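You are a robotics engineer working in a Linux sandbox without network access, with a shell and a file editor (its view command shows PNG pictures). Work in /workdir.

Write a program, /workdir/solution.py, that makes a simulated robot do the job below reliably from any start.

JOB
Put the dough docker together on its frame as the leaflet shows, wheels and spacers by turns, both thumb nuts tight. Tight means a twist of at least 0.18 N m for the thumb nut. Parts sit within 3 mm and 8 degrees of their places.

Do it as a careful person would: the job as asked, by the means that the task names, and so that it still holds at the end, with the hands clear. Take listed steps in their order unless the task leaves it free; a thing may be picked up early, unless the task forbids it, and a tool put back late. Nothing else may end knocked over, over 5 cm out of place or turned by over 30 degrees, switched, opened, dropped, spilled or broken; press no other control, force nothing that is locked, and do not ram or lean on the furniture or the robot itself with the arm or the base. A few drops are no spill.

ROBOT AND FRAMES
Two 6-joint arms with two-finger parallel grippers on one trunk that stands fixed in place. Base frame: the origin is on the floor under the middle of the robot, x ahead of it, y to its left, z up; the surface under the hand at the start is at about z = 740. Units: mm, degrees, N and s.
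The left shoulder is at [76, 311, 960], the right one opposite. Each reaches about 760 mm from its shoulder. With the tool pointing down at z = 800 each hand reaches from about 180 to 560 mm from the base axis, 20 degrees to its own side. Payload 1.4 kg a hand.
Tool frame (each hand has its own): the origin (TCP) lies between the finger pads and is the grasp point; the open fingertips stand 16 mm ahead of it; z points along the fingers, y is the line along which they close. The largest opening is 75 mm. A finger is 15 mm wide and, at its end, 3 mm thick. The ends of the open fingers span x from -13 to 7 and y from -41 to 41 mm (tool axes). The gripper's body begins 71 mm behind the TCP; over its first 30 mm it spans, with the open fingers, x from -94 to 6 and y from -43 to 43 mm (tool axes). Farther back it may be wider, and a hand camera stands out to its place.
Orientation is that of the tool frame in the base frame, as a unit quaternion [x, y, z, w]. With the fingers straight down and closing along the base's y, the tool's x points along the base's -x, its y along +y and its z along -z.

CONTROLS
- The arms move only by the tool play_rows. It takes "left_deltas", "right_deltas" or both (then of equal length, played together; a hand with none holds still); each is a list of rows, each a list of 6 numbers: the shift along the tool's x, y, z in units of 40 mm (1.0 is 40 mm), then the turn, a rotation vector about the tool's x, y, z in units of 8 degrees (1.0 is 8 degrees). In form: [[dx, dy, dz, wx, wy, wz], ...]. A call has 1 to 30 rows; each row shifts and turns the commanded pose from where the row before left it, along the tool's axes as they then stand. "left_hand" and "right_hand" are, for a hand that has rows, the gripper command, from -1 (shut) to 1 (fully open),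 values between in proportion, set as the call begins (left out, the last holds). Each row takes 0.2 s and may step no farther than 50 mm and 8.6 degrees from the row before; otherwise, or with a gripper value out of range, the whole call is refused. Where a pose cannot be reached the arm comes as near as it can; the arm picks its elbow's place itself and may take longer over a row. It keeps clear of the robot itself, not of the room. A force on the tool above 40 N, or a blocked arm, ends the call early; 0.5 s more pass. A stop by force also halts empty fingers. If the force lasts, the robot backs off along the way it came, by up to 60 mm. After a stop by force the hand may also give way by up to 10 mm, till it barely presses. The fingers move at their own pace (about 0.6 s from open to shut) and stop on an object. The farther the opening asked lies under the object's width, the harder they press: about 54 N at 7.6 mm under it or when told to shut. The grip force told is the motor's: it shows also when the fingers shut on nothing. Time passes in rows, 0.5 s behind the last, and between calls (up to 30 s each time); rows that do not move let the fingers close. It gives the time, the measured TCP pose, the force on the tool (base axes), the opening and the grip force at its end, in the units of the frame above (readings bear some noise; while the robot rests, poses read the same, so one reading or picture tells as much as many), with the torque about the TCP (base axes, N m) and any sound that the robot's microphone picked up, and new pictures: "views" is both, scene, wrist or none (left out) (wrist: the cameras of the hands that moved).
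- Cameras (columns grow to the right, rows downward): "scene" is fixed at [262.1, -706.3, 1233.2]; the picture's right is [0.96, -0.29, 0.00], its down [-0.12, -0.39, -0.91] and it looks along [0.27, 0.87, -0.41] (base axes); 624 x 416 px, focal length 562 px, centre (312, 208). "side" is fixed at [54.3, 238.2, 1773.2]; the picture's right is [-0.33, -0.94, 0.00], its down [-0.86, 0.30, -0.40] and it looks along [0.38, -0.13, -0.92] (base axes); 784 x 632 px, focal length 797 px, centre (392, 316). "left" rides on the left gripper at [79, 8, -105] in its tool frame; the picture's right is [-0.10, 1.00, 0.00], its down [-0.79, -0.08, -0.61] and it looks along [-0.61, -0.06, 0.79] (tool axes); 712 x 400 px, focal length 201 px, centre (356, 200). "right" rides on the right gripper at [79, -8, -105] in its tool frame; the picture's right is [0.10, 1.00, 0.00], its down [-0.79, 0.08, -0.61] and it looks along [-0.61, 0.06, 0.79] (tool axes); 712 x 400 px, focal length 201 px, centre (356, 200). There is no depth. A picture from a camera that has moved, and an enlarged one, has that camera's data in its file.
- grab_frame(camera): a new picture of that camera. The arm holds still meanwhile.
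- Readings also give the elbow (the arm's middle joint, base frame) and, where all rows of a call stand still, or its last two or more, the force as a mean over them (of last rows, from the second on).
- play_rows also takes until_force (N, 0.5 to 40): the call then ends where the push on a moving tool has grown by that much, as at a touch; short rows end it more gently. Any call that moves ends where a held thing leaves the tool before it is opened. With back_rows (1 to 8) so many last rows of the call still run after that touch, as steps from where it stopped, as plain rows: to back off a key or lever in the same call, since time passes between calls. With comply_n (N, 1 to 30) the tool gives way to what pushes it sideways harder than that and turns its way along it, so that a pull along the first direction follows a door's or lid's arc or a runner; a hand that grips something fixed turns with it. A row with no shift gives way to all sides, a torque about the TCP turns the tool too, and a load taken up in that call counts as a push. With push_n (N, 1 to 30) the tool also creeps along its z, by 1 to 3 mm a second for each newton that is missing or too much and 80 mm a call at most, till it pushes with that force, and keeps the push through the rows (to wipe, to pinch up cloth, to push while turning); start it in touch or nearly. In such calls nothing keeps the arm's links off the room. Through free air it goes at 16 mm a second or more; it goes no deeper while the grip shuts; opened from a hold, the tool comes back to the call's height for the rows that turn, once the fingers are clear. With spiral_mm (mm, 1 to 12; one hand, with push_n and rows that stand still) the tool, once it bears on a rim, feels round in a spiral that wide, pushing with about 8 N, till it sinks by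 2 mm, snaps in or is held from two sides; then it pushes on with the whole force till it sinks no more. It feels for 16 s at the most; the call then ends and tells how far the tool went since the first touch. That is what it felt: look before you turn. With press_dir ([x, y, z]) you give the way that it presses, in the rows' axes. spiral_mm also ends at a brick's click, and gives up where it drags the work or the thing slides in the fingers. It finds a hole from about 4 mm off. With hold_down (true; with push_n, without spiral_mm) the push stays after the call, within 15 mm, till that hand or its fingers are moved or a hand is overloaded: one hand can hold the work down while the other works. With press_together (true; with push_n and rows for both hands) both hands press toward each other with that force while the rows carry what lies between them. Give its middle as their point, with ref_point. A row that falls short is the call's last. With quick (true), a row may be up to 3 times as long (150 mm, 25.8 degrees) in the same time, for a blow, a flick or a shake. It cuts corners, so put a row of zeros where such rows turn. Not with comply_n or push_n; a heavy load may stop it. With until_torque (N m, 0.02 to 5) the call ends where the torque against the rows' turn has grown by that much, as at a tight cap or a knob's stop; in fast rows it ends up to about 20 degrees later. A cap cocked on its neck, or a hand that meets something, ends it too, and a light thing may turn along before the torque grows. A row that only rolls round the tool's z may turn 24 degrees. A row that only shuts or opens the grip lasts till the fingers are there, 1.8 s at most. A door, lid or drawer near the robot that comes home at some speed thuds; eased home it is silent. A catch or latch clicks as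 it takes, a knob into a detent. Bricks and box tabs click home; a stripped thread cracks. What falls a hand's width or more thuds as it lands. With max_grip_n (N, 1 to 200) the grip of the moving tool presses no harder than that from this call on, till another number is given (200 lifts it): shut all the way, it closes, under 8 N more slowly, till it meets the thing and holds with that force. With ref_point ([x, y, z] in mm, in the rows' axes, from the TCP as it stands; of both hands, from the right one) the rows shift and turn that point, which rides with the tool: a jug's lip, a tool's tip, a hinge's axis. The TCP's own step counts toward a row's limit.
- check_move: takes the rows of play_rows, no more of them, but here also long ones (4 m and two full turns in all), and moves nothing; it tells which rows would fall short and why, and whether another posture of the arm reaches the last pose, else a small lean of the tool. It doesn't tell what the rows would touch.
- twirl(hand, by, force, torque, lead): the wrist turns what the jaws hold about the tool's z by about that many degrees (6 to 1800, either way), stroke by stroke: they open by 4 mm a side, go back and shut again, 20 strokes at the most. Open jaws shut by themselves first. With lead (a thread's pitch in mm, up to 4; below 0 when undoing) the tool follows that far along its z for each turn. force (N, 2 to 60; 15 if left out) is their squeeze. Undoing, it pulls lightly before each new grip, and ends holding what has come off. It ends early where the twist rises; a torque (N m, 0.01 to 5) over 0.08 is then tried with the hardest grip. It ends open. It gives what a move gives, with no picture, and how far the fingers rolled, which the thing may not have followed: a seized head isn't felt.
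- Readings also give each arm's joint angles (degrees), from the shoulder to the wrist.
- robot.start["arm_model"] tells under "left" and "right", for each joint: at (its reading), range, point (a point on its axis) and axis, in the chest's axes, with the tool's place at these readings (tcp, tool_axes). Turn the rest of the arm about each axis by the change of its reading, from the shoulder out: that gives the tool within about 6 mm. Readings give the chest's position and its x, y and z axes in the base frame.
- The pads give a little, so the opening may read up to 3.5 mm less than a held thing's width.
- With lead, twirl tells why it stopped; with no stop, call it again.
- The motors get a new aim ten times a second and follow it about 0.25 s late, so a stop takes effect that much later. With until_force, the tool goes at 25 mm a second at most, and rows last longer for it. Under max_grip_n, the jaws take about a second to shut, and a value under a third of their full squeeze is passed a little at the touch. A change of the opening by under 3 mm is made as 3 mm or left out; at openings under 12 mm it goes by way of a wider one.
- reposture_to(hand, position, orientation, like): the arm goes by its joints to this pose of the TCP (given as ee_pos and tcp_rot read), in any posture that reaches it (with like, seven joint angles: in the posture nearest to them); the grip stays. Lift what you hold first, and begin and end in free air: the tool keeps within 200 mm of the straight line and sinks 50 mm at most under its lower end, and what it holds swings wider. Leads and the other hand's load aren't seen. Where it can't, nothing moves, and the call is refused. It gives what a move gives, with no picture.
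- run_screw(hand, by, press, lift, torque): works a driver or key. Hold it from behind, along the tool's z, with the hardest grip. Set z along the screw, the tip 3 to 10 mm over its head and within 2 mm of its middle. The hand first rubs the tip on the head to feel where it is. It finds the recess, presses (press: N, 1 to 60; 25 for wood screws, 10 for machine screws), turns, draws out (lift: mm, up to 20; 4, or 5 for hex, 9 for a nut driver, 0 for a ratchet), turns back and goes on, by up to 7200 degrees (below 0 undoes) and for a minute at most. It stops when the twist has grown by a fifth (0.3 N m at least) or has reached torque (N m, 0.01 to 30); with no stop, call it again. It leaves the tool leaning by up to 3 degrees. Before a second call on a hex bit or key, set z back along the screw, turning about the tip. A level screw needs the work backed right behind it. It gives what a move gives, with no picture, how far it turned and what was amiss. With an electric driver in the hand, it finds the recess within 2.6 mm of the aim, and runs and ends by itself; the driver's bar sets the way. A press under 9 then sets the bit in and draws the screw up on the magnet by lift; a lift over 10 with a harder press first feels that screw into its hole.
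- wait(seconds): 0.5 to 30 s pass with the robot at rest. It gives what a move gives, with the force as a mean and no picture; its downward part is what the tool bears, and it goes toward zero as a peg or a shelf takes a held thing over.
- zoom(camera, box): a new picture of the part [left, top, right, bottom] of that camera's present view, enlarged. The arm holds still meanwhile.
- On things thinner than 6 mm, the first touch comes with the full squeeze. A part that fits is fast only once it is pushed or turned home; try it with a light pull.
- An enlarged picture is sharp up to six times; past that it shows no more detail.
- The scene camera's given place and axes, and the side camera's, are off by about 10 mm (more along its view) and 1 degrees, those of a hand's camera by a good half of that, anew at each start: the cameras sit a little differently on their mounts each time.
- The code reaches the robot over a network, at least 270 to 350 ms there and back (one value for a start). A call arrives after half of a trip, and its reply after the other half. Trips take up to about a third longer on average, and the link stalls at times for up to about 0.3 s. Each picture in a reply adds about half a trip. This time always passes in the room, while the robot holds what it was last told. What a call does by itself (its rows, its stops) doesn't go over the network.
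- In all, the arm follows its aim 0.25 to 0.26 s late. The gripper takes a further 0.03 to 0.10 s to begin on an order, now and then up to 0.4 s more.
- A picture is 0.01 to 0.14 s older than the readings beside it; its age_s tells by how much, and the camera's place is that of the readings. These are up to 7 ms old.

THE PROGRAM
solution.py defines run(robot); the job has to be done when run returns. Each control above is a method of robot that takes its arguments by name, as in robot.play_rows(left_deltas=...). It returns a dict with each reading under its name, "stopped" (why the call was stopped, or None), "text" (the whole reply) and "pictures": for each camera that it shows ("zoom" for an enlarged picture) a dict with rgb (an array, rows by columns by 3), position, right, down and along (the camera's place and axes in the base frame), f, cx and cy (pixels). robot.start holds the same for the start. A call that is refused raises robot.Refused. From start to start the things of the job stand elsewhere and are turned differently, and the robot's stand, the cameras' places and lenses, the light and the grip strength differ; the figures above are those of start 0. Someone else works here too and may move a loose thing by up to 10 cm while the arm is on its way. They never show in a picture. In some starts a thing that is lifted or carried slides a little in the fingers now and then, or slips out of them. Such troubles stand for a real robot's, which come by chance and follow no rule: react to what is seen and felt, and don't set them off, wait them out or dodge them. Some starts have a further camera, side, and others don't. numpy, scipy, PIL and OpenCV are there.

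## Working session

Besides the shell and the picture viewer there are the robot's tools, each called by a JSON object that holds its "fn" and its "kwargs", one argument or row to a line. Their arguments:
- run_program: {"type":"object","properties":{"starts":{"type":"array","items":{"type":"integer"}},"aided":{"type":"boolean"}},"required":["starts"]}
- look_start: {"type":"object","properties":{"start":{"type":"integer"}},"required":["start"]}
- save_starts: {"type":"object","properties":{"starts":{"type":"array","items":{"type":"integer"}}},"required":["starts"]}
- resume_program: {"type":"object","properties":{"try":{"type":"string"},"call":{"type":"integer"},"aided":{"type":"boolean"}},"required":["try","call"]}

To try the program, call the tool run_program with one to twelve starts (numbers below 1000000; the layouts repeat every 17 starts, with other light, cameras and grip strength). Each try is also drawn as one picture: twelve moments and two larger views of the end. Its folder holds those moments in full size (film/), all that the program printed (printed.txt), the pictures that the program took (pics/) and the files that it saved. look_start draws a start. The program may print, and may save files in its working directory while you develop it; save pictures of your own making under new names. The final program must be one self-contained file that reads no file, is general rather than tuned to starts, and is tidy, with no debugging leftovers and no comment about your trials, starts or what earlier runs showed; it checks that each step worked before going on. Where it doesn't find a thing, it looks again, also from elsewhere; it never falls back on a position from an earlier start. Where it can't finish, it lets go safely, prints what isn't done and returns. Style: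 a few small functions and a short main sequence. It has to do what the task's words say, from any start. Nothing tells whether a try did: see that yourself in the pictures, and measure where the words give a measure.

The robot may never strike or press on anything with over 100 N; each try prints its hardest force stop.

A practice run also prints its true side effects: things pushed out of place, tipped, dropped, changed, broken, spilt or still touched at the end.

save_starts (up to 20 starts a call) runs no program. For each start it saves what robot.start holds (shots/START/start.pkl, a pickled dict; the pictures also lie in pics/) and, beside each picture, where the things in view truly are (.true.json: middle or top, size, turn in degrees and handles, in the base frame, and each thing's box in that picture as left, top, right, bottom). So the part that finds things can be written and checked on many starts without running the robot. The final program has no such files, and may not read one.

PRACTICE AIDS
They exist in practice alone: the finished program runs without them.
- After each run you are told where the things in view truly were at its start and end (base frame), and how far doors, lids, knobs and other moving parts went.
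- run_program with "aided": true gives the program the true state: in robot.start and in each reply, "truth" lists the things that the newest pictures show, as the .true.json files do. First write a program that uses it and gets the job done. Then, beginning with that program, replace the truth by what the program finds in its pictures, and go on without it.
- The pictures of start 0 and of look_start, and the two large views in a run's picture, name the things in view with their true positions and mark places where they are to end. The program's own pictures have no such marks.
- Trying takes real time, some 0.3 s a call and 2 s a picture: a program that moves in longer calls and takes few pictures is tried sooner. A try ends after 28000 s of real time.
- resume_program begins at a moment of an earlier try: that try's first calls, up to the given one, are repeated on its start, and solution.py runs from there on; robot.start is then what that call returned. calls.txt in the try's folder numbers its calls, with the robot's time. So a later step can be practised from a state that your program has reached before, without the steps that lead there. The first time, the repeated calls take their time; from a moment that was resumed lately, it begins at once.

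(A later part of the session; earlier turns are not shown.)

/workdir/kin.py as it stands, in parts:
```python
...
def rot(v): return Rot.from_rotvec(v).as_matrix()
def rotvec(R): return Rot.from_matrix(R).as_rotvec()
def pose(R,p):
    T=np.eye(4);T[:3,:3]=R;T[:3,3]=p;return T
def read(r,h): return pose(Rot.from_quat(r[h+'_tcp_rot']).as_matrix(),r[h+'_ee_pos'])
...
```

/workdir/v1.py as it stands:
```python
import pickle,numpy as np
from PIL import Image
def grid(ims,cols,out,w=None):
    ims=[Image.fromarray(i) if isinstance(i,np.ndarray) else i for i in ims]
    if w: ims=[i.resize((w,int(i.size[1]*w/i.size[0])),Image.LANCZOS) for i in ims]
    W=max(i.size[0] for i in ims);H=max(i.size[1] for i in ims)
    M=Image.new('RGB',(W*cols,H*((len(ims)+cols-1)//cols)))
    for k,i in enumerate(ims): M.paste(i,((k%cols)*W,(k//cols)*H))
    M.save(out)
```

View /workdir/a.png

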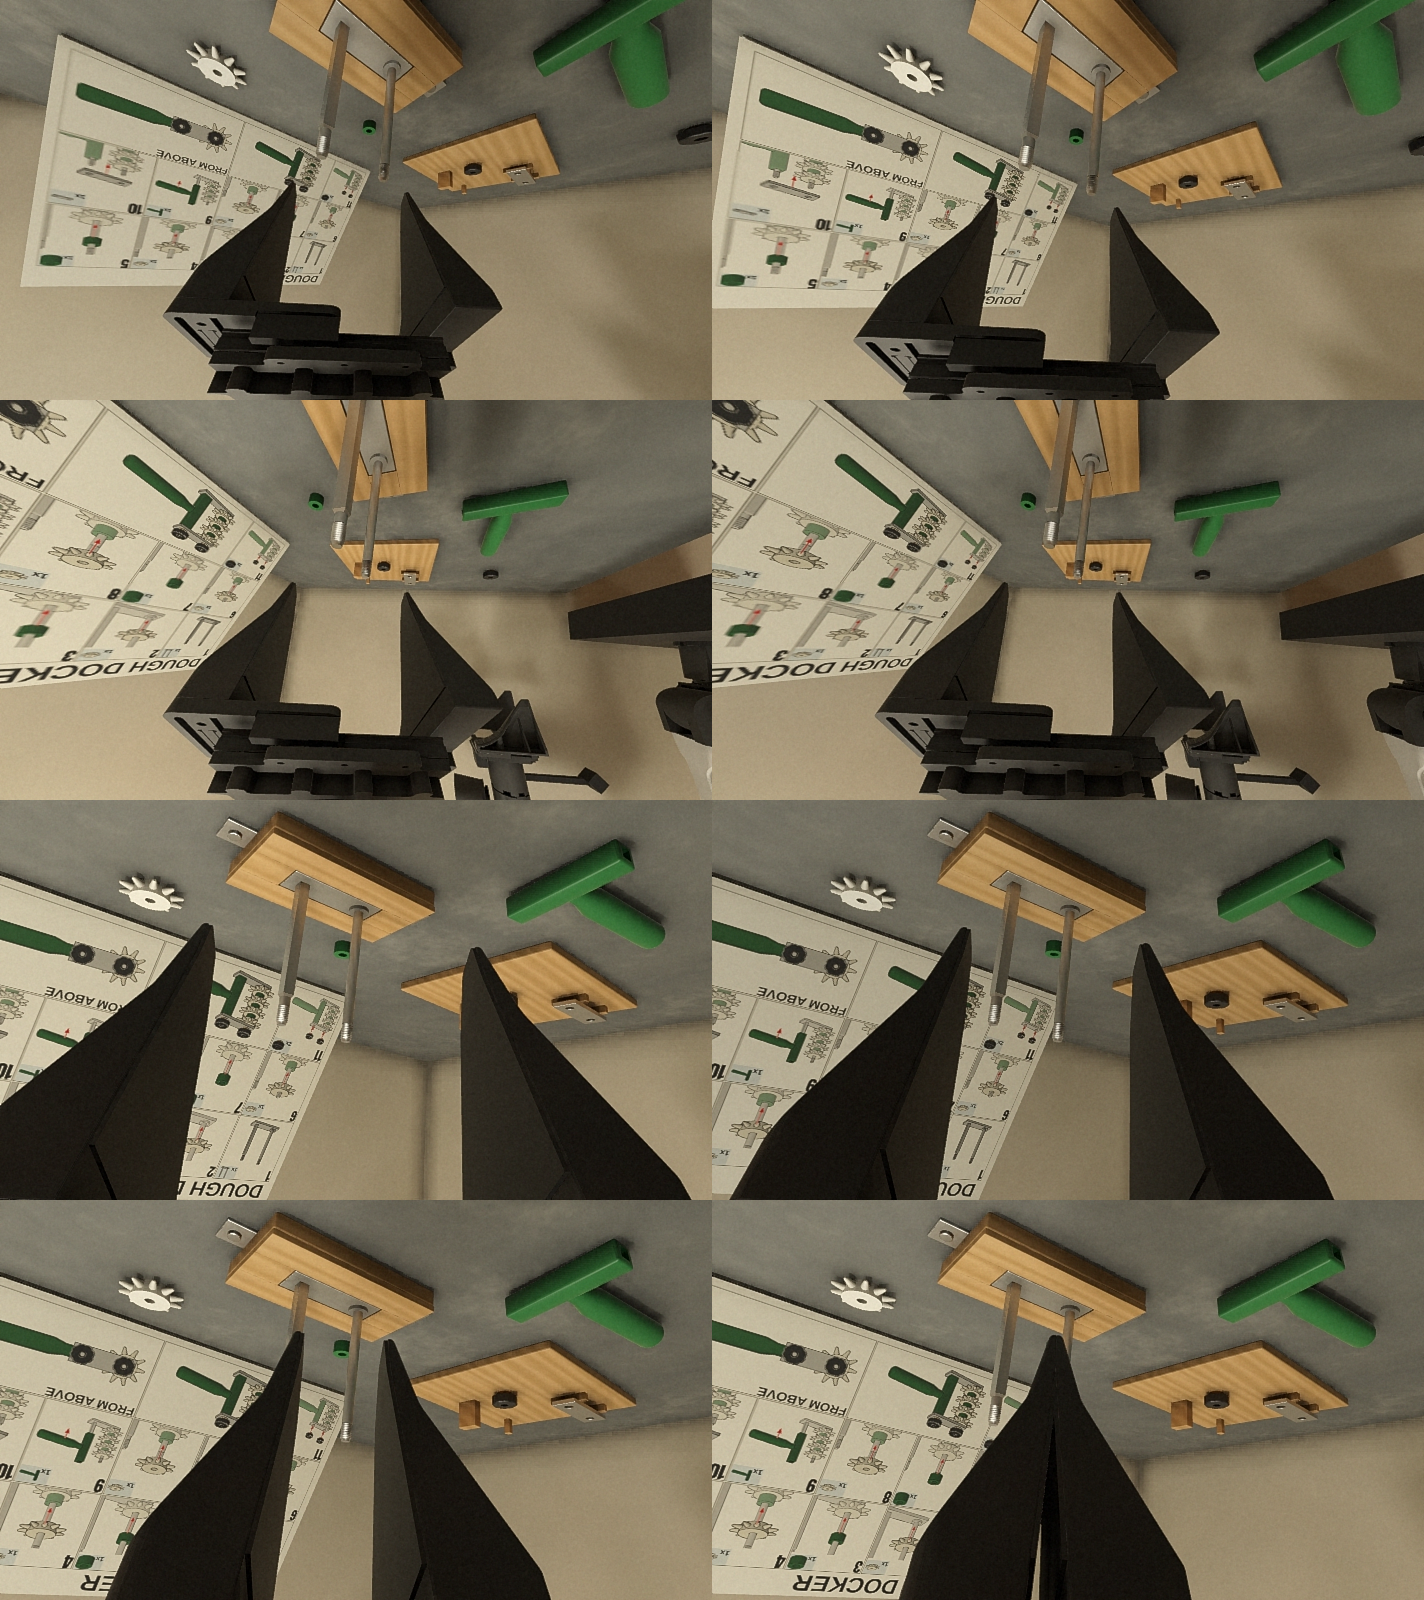

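View /workdir/b.png

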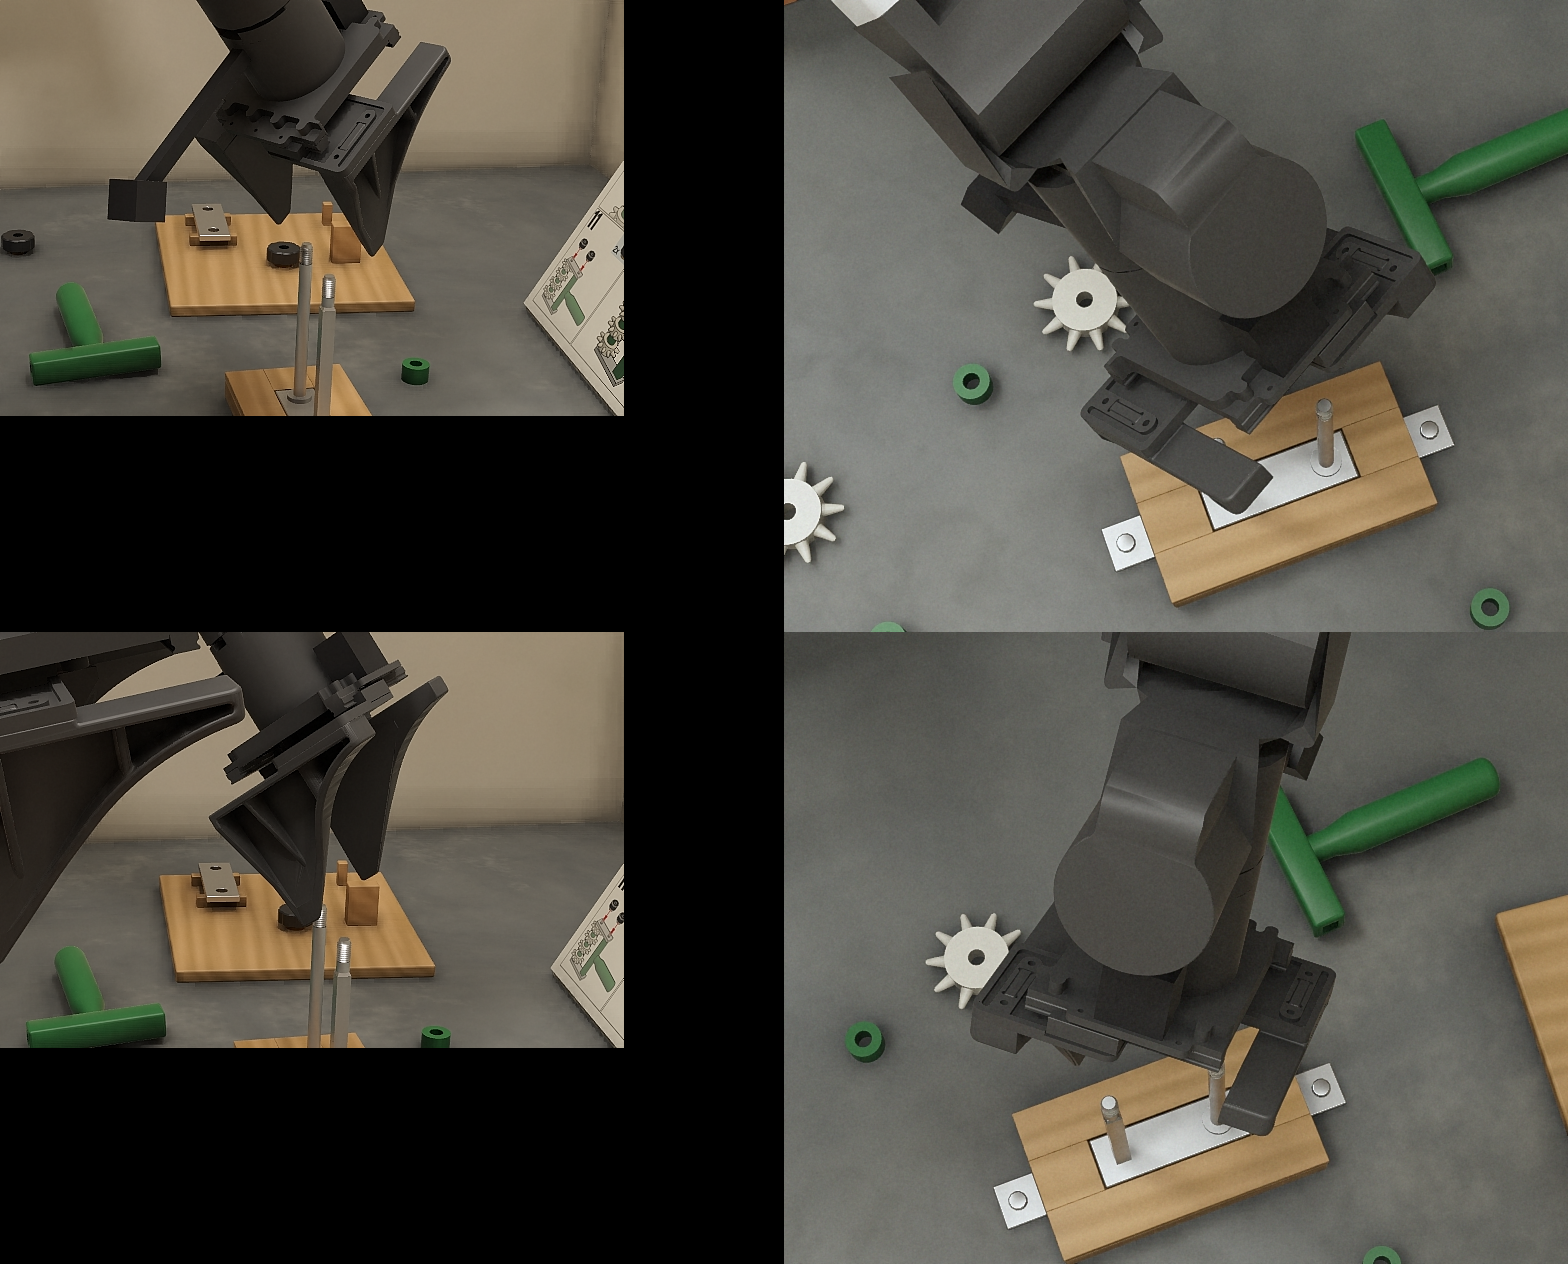

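```bash
cd /workdir; cat > meas.py <<'E'
import json,numpy as np
def cam(f):
    d=json.load(open(f));return {k:np.array(v) for k,v in d.items()}
def ray(p,u):
    return p['along']+p['right']*(u[0]-p['cx'])/p['f']+p['down']*(u[1]-p['cy'])/p['f']
def on_z(p,u,z):
    d=ray(p,u);return p['position']+d*(z-p['position'][2])/d[2]
if __name__=='__main__':
    np.set_printoptions(precision=1,suppress=True)
    p=cam('runs/002_start4/pics/006_zoom.json')
    A=[on_z(p,u,759) for u in[(189,93),(679,257),(591,531),(94,362)]]
    print(A,[np.linalg.norm(A[i]-A[i-1]) for i in range(4)],np.mean(A,0))
    B=[on_z(p,u,759) for u in[(269,222),(538,310),(510,398),(240,308)]]
    print([np.linalg.norm(B[i]-B[i-1]) for i in range(4)],np.mean(B,0))
    B=[on_z(p,u,759) for u in[(266,215),(541,310),(512,403),(235,309)]]
    print([np.linalg.norm(B[i]-B[i-1]) for i in range(4)],np.mean(B,0))
    print(on_z(p,(311,186),866),on_z(p,(512,254),866),on_z(p,(297,284),761))
E
python3 meas.py; python3 -c "
from v1 import *
L=pickle.load(open('runs/004_start2/log.pkl','rb'))['log']
L2=pickle.load(open('runs/004_start0/log.pkl','rb'))['log']
grid([L[i]['zoom']['rgb'] for i in (0,7,8,9)]+[L2[i]['zoom']['rgb'] for i in (16,17,23,24)],2,'a.png')
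"
```

```text
[array([594.6,  13.8, 759. ]), array([ 594. , -126.7,  759. ]), array([ 514.9, -126.5,  759. ]), array([515.3,  13.8, 759. ])] [np.float64(79.23304476586807), np.float64(140.48700966859212), np.float64(79.10991897171655), np.float64(140.352409579306)] [554.7 -56.4 759. ]
[np.float64(25.15117953724649), np.float64(76.51409836795736), np.float64(25.450419886696587), np.float64(76.52841758213876)] [554.8 -56.8 759. ]
[np.float64(27.439219830577215), np.float64(78.67759130958049), np.float64(26.839789628099272), np.float64(78.64202221079717)] [554.8 -56.6 759. ]
[554.7 -30.8 866. ] [554.4 -82.7 866. ] [553.  -31.2 761. ]
```

View /workdir/a.png

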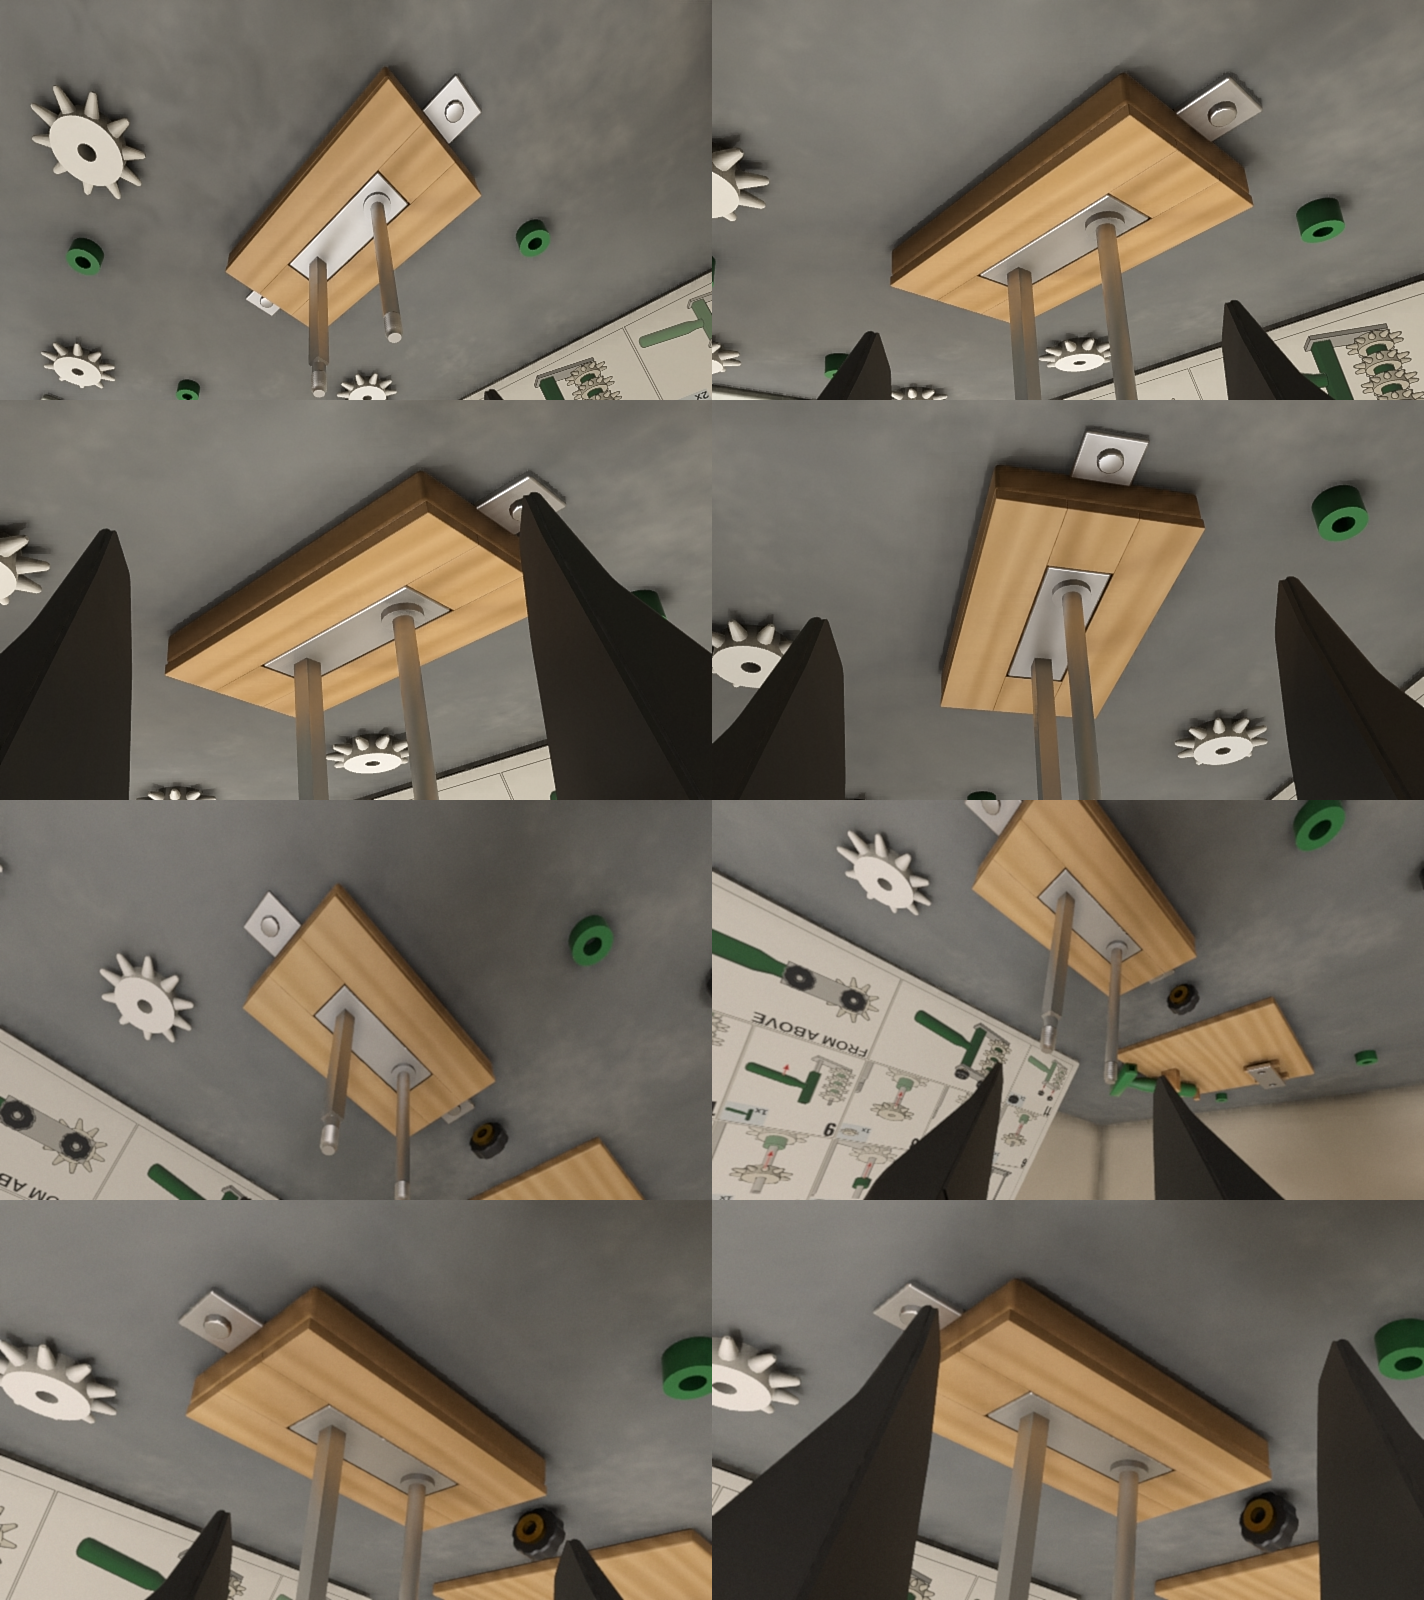

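```bash
cd /workdir; cat > vis.py <<'E'
import numpy as np, cv2
from kin import *
def inv(T): return pose(T[:3,:3].T,-T[:3,:3].T@T[:3,3])
def apply(T,P): return np.asarray(P)@T[:3,:3].T+T[:3,3]
def cam_pose(p): 
    return pose(Rot.from_matrix(np.array([p['right'],p['down'],p['along']]).T).as_matrix(),p['position'])
class Pic:
    def __init__(s,p):
        s.rgb=p['rgb'][...,:3].astype(np.float32);s.f=p['f'];s.c=np.array([p['cx'],p['cy']])-0.5
        s.size=np.array(s.rgb.shape[1::-1])
    def project(s,P): return s.f*P[...,:2]/np.maximum(P[...,2:],1)+s.c
    def inside(s,u,m=0): return ((u>=m)&(u<=s.size-1-m)).all(-1)
    def sample(s,u):
        sh=u.shape[:-1];u=u.reshape(sh[0],-1,2).astype(np.float32)
        return cv2.remap(s.rgb,u,None,cv2.INTER_LINEAR,borderMode=cv2.BORDER_REPLICATE).reshape(*sh,3)
# tones: weights on log colour, signed so inside is larger
WOOD=(1,0,-1);GREEN=(-.6,1,-.4);LIGHT=(.33,.33,.33);DARK=(-.33,-.33,-.33);ANY=(0,0,0);STEEL=(-1,0,1)
def line(a,b,out,tone,step=3.):
    a,b=np.array(a,float),np.array(b,float);L=np.linalg.norm(b-a);n=max(2,int(L/step))
    P=a+(b-a)*((np.arange(n)+.5)/n)[:,None]
    return np.hstack([P,np.tile(np.r_[(b-a)/L,out,tone],(n,1))])
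def circle(c,r,tone,n=48,side=1):
    t=np.arange(n)*2*np.pi/n;O=np.c_[np.cos(t),np.sin(t),0*t]
    return np.hstack([c+r*O,np.c_[-O[:,1],O[:,0],0*t],side*O,np.tile(tone,(n,1))])
def flanks(c,r,z0,z1,eye,tone,step=3.):
    d=eye[:2]-c;a=np.arctan2(d[1],d[0]);b=np.arccos(min(1,r/np.linalg.norm(d)));E=[]
    for t in(a-b,a+b):
        o=np.array([np.cos(t),np.sin(t),0]);p=np.r_[c,0]+r*o
        E.append(line(p+[0,0,z0],p+[0,0,z1],o,tone,step))
    return np.vstack(E)
def box_edges(lo,hi,eye,tone,inner=None,step=3.,bottom=True):
    lo,hi=np.array(lo,float),np.array(hi,float);B=np.array([lo,hi]);E=[]
    see=np.array([eye<lo,eye>hi])
    for k in range(3):
        i,j=(k+1)%3,(k+2)%3
        for a in(0,1):
            for b in(0,1):
                n=int(see[a,i])+int(see[b,j])
                if n==0 or(n==2 and inner is None):continue
                if not bottom and((i==2 and a==0)or(j==2 and b==0)):continue
                p=lo.copy();p[i]=B[a,i];p[j]=B[b,j];q=p.copy();q[k]=hi[k]
                o=np.zeros(3);o[i]=2*a-1;o[j]=2*b-1
                E.append(line(p,q,o,tone if n==1 else inner,step))
    return np.vstack(E) if E else np.zeros((0,12))
def contour(pic,T,E):
    P=apply(T,E[:,:3]);u=pic.project(P)
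    t=pic.project(P+.1*E[:,3:6]@T[:3,:3].T)-u;o=pic.project(P+.1*E[:,6:9]@T[:3,:3].T)-u
    n=np.c_[t[:,1],-t[:,0]]/(np.linalg.norm(t,axis=1)[:,None]+1e-9)
    n*=np.where((n*o).sum(1)<0,-1,1)[:,None]
    return P,u,n
def find_edges(pic,u,n,tone,reach):
    w=3;k=np.arange(-reach-w,reach+w+1.);t=np.c_[-n[:,1],n[:,0]]
    base=u[:,None]+k[None,:,None]*n[:,None]
    prof=sum(pic.sample(base+a*t[:,None]) for a in(-1,0,1))/3
    g=np.linalg.norm(prof[:,2:]-prof[:,:-2],axis=2)[:,w-2:2-w]
    v=(np.log(prof+8)*tone[:,None]).sum(2)
    stepv=(v[:,:-2*w]+v[:,1:1-2*w]-v[:,2*w:]-v[:,2*w-1:-1])/2
    gate=np.where(np.abs(tone).sum(1)[:,None]>0,np.clip(stepv/.25,0,1),1)
    mid=g[:,1:-1];peak=(mid>=g[:,:-2])&(mid>=g[:,2:])
    strength=mid/(mid+12)*gate*peak
    i=np.argmax(strength*np.exp(-.5*(k[w:-w]/(reach*.9))**2),1);r=np.arange(len(u))
    a,b,c=g[r,i],g[r,i+1],g[r,i+2]
    d=k[w:-w][i]+np.clip(.5*(a-c)/np.minimum(a-2*b+c,-1e-3),-.5,.5)
    return d,np.clip((strength[r,i]-.2)/.4,0,1)
def fit(model,pics,T,reaches=(12,8,5,3,3),sigma=(30,30,30,.3,.3,.3),dbg=None):
    """T: object in camera frame"""
    T0=T.copy();W0=np.diag(1/np.array(sigma)**2.)
    for reach in reaches:
        E=model(inv(T)[:3,3]);obs=[]
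        for pic in pics:
            P,u,n=contour(pic,T,E);ok=pic.inside(u,4)&(P[:,2]>10)
            if ok.sum()<3:continue
            d,w=find_edges(pic,u[ok],n[ok],E[ok,9:],reach)
            obs.append((pic,E[ok],u[ok]+d[:,None]*n[ok],n[ok],w))
        if not obs:return T,0,None
        for it in range(5):
            Js,rs=[],[]
            for pic,e,m,n,w in obs:
                P=apply(T,e[:,:3]);rs.append(((m-pic.project(P))*n).sum(1))
                g=np.c_[n,-(n*P[:,:2]).sum(1)/P[:,2]]*(pic.f/P[:,2:])@T[:3,:3]
                Js.append(np.hstack([g,np.cross(e[:,:3],g)]))
            Jm,r=np.vstack(Js),np.concatenate(rs);w0=np.concatenate([o[4] for o in obs])
            s=max(.6,reach*.5*.7**it) if reach>3 else .6
            w=w0/(1+(r/s)**2)**2/s**2*.25
            D=inv(T)@T0;H=Jm.T@(Jm*w[:,None])
            x=np.linalg.solve(H+W0,Jm.T@(w*r)+W0@np.r_[D[:3,3],rotvec(D[:3,:3])])
            T=T@pose(rot(x[3:]),x[:3])
    if dbg is not None:dbg[:]=obs
    return T,np.mean((w0>.3)&(np.abs(r)<1.5)),H
def slide(model,pic,T,reach):
    E=model(inv(T)[:3,3]);E=E[np.abs(E[:,9:]).sum(1)>0];P,u,n=contour(pic,T,E)
    st=max(1.,reach/20);k=np.arange(-reach,reach+1,st);S=np.stack(np.meshgrid(k,k),-1).reshape(-1,2)
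    U=u[:,None]+S;g=max(3,2.*st)
    v=((np.log(pic.sample(U-g*n[:,None])+8)-np.log(pic.sample(U+g*n[:,None])+8))*E[:,None,9:]).sum(2)
    sc=(np.clip(v/.3,-1,1)*pic.inside(U)).mean(0);b=np.argmax(sc)
    ok=pic.inside(u+S[b]); m=(u[ok].mean(0) if ok.any() else u.mean(0))-pic.c
    a=np.r_[m,pic.f];c=np.r_[m+S[b],pic.f];a/=np.linalg.norm(a);c/=np.linalg.norm(c)
    return pose(rot(np.cross(a,c)),[0,0,0])@T,sc[b]
def draw(pic,T,model,obs=None,scale=1):
    im=cv2.resize(pic.rgb.astype(np.uint8),None,fx=scale,fy=scale,interpolation=cv2.INTER_CUBIC);E=model(inv(T)[:3,3]);P,u,n=contour(pic,T,E)
    for p in u[pic.inside(u)]:cv2.circle(im,tuple(np.round(((p+.5)*scale-.5)*16).astype(int)),12,(255,0,255),-1,cv2.LINE_AA,4)
    return im
E
cat > nestfit.py <<'E'
from vis import *
from v1 import *
np.set_printoptions(precision=2,suppress=True,linewidth=200)
DIM=dict(hx=39.6,hy=70.2,px=13.5,py=39.5,sp=26.,r=4.,sq=4.7,top=107.,sh=88.,dep=19.)
def nest(eye,d=DIM):
    E=[box_edges([-d['hx'],-d['hy'],-d['dep']],[d['hx'],d['hy'],0],eye,WOOD,None,bottom=False)]
    for s in(-1,1):
        if s*eye[0]>d['hx']:E.append(line([s*d['hx'],-d['hy'],0],[s*d['hx'],d['hy'],0],[s,0,0],LIGHT))
        if s*eye[1]>d['hy']:E.append(line([-d['hx'],s*d['hy'],0],[d['hx'],s*d['hy'],0],[0,s,0],LIGHT))
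        E.append(line([s*d['px'],-d['py'],0],[s*d['px'],d['py'],0],[s,0,0],STEEL))
        E.append(line([-d['px'],s*d['py'],0],[d['px'],s*d['py'],0],[0,s,0],STEEL))
    E.append(flanks(np.array([0,d['sp']]),d['r'],4,d['top']-15,eye,ANY))
    B=box_edges([-d['sq'],-d['sp']-d['sq'],2],[d['sq'],-d['sp']+d['sq'],d['sh']-2],eye,ANY)
    E.append(B[np.abs(B[:,5])>.9])
    return np.vstack(E)
FR={0:(507,40),2:(507,-60),7:(507,-60),11:(557,-10)}
if __name__=='__main__':
    out={}
    for s in FR:
        D=pickle.load(open(f'runs/004_start{s}/log.pkl','rb'));N=pose(np.eye(3),[*FR[s],759]);ims=[];out[s]=[]
        for l in D['log']:
            if l['i']=='g':continue
            C=cam_pose(l['pic']);z=Pic(l['zoom']);T=inv(C)@N
            T,sc=slide(nest,z,T,int(z.f*.13))
            T,q,H=fit(nest,[z],T,(20,14,9,5,3,3));obs=[]
            T,q,H=fit(nest,[z],T,(5,3,3),dbg=obs)
            Ct=N@inv(T);Tt=Ct@inv(C)@read(l['r'],l['h'])
            print(s,l['h'],l['i'],'%.2f %.2f'%(sc,q),'cam err',Ct[:3,3]-C[:3,3],np.degrees(rotvec(Ct[:3,:3]@C[:3,:3].T)),'tcp',Tt[:3,3]-l['r'][l['h']+'_ee_pos'])
            ims.append(draw(z,T,nest));out[s].append(dict(h=l['h'],i=l['i'],r=l['r'],C=C,T=T,H=H,q=q,obs=obs))
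        grid(ims[:8]+ims[12:16],3,f'n{s}.png',520)
    pickle.dump(out,open('nest.pkl','wb'))
E
time python3 nestfit.py | grep -E '^(2|11) '
```

```text
2 left 0 0.94 0.84 cam err [ 5.63 -1.71 -6.83] [ 0.98 -0.11 -1.72] tcp [ 3.5  -2.89 -7.97]
2 left 1 0.83 0.85 cam err [ 4.05 -0.98 -6.64] [ 1.49 -0.33 -1.88] tcp [ 1.5  -2.91 -8.32]
2 left 2 0.67 0.83 cam err [ 4.85 -0.74 -4.08] [ 1.74 -0.32 -1.51] tcp [ 2.77 -2.12 -6.18]
2 left 3 0.50 0.75 cam err [ 1.94  3.92 -8.72] [ 1.73 -0.59 -1.63] tcp [ 1.66  1.03 -7.97]
2 left 4 0.47 0.84 cam err [ 2.04 -4.2  -3.4 ] [ 0.95 -1.45 -1.51] tcp [-0.65 -4.48 -4.83]
2 left 5 0.40 0.78 cam err [ 4.67 -0.24 -1.59] [ 2.45 -0.34 -1.02] tcp [ 3.06 -2.01 -4.88]
2 left 6 0.65 0.81 cam err [ 5.3  -1.36 -2.86] [ 2.02 -0.09 -1.28] tcp [ 3.41 -2.2  -5.78]
2 left 7 0.91 0.80 cam err [ 5.56 -2.05 -4.13] [ 1.54 -0.42 -1.9 ] tcp [ 3.03 -3.94 -5.76]
2 left 8 0.86 0.75 cam err [ 5.89 -1.82 -5.25] [ 1.06 -0.28 -1.96] tcp [ 3.62 -3.22 -6.29]
2 left 9 0.90 0.69 cam err [ 3.58 -6.92 -3.29] [ 0.92 -0.61 -1.8 ] tcp [ 1.03 -6.77 -4.64]
2 left 10 0.94 0.87 cam err [ 6.39  2.33 -6.98] [ 1.33  0.1  -1.64] tcp [ 5.2   0.25 -8.08]
2 left 12 0.94 0.80 cam err [ 6.25 -3.06 -4.61] [ 1.35 -0.46 -2.02] tcp [ 3.75 -4.91 -5.85]
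2 right 0 0.84 0.85 cam err [ 1.2  -0.58 -9.52] [-1.85 -0.74  2.88] tcp [ -0.85   1.73 -10.24]
2 right 1 0.68 0.83 cam err [ 1.79 -0.2  -9.51] [-2.75 -0.89  2.46] tcp [ -0.42   2.33 -11.07]
2 right 2 0.57 0.83 cam err [ 2.32 -0.7  -8.24] [-2.78 -1.11  2.31] tcp [ 0.28  1.91 -9.44]
2 right 3 0.51 0.82 cam err [ 3.4   6.8  -4.63] [-3.26 -1.61  1.86] tcp [ 0.35  6.84 -9.95]
2 right 4 0.43 0.71 cam err [ -1.79  -4.87 -11.91] [-2.73 -0.87  2.61] tcp [-1.19 -0.13 -9.71]
2 right 5 0.32 0.85 cam err [ 2.22  0.74 -8.57] [-3.37 -1.54  1.68] tcp [ 0.08  4.16 -9.72]
2 right 6 0.56 0.84 cam err [ 1.69  1.06 -8.3 ] [-2.9  -1.03  2.51] tcp [-0.7   4.01 -9.85]
2 right 7 0.86 0.81 cam err [ 2.43 -1.6  -8.15] [-2.4  -1.14  2.51] tcp [ 0.29  1.28 -8.89]
2 right 8 0.86 0.74 cam err [ 1.28 -0.69 -7.92] [-1.63 -0.94  3.15] tcp [-0.89  2.43 -8.11]
2 right 9 0.93 0.71 cam err [ 2.21  1.76 -8.54] [-1.16 -1.32  3.12] tcp [-1.48  3.07 -9.36]
2 right 10 0.89 0.85 cam err [  2.04  -1.5  -10.72] [-2.45 -0.35  2.7 ] tcp [  1.56   1.99 -10.7 ]
2 right 12 0.90 0.79 cam err [ 2.15  0.56 -8.64] [-2.16 -1.13  2.89] tcp [-0.12  3.73 -9.11]
11 left 1 0.53 0.82 cam err [-2.17  8.27 -1.09] [1.29 4.38 1.34] tcp [ -3.95  11.64 -10.44]
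11 left 2 0.46 0.84 cam err [-2.2  10.35 -1.75] [0.98 4.18 1.12] tcp [ -3.58  13.03 -10.49]
11 left 3 0.47 0.75 cam err [-3.02  6.81 -4.77] [1.05 2.48 1.11] tcp [ -4.21   9.81 -10.32]
11 left 4 0.36 0.87 cam err [-5.68 13.39 -4.04] [1.05 4.37 0.91] tcp [-5.79 14.57 -9.54]
11 left 5 0.23 0.50 cam err [ -7.54 -16.57  17.71] [4.65 8.83 5.05] tcp [-2.36 -6.31 -4.99]
11 left 6 0.44 0.83 cam err [-2.67  9.48 -1.85] [1.03 4.06 1.13] tcp [ -3.88  12.17 -10.44]
11 left 7 0.82 0.82 cam err [0.21 7.75 1.11] [1.06 4.28 1.32] tcp [-1.55 10.9  -7.71]
11 left 8 0.86 0.77 cam err [1.9  5.44 5.48] [1.4  3.93 1.45] tcp [-1.65  9.48 -2.07]
11 left 9 0.88 0.77 cam err [-1.03  3.91  4.89] [1.01 4.57 1.6 ] tcp [-4.15  6.43 -0.34]
11 left 10 0.94 0.86 cam err [3.13 7.74 1.45] [1.5  3.41 1.29] tcp [ 0.33 11.83 -6.09]
11 left 12 0.92 0.81 cam err [0.63 5.58 1.93] [1.3  4.1  1.27] tcp [-1.89  9.   -6.57]
11 right 0 0.68 0.85 cam err [-4.34 -1.45  0.22] [-4.21  1.67  1.45] tcp [-8.   -4.56 -6.84]
11 right 1 0.57 0.85 cam err [-2.91 -1.62 -0.28] [-3.8   0.5   0.93] tcp [-4.41 -2.82 -5.75]
11 right 2 0.48 0.86 cam err [-4.93 -2.41 -2.26] [-3.89  0.49  0.68] tcp [-6.07 -3.71 -7.87]
11 right 3 0.55 0.82 cam err [-1.23 -8.88 -7.35] [-2.06 -0.59  1.92] tcp [ -4.99  -8.33 -11.22]
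11 right 4 0.37 0.77 cam err [-8.23 -3.04 -7.89] [-3.7  -0.04  1.15] tcp [-8.16 -2.05 -7.62]
11 right 5 0.35 0.83 cam err [-6.03 -2.39 -8.15] [-3.74  0.2   0.31] tcp [ -6.42  -1.77 -13.27]
11 right 6 0.50 0.85 cam err [-4.63 -2.41 -2.07] [-3.79  0.48  0.84] tcp [-5.96 -3.32 -7.59]
11 right 7 0.85 0.79 cam err [-3.29 -4.69 -1.59] [-3.5   0.49  1.22] tcp [-5.13 -5.21 -6.69]
11 right 8 0.85 0.75 cam err [-2.14 -3.6   1.71] [-3.16  0.42  1.91] tcp [-4.73 -4.62 -2.35]
11 right 9 0.92 0.68 cam err [ 0.08 -1.29  3.47] [-2.81  0.64  2.09] tcp [-4.34 -3.23 -1.87]
11 right 10 0.87 0.84 cam err [-3.31 -2.43 -3.73] [-3.84  0.34  1.38] tcp [-4.07 -3.02 -5.69]
11 right 12 0.90 0.77 cam err [-2.55 -3.75 -0.65] [-3.44  0.29  1.45] tcp [-4.5  -4.51 -5.12]
real	0m11.388s
user	0m10.282s
sys	0m1.433s
```

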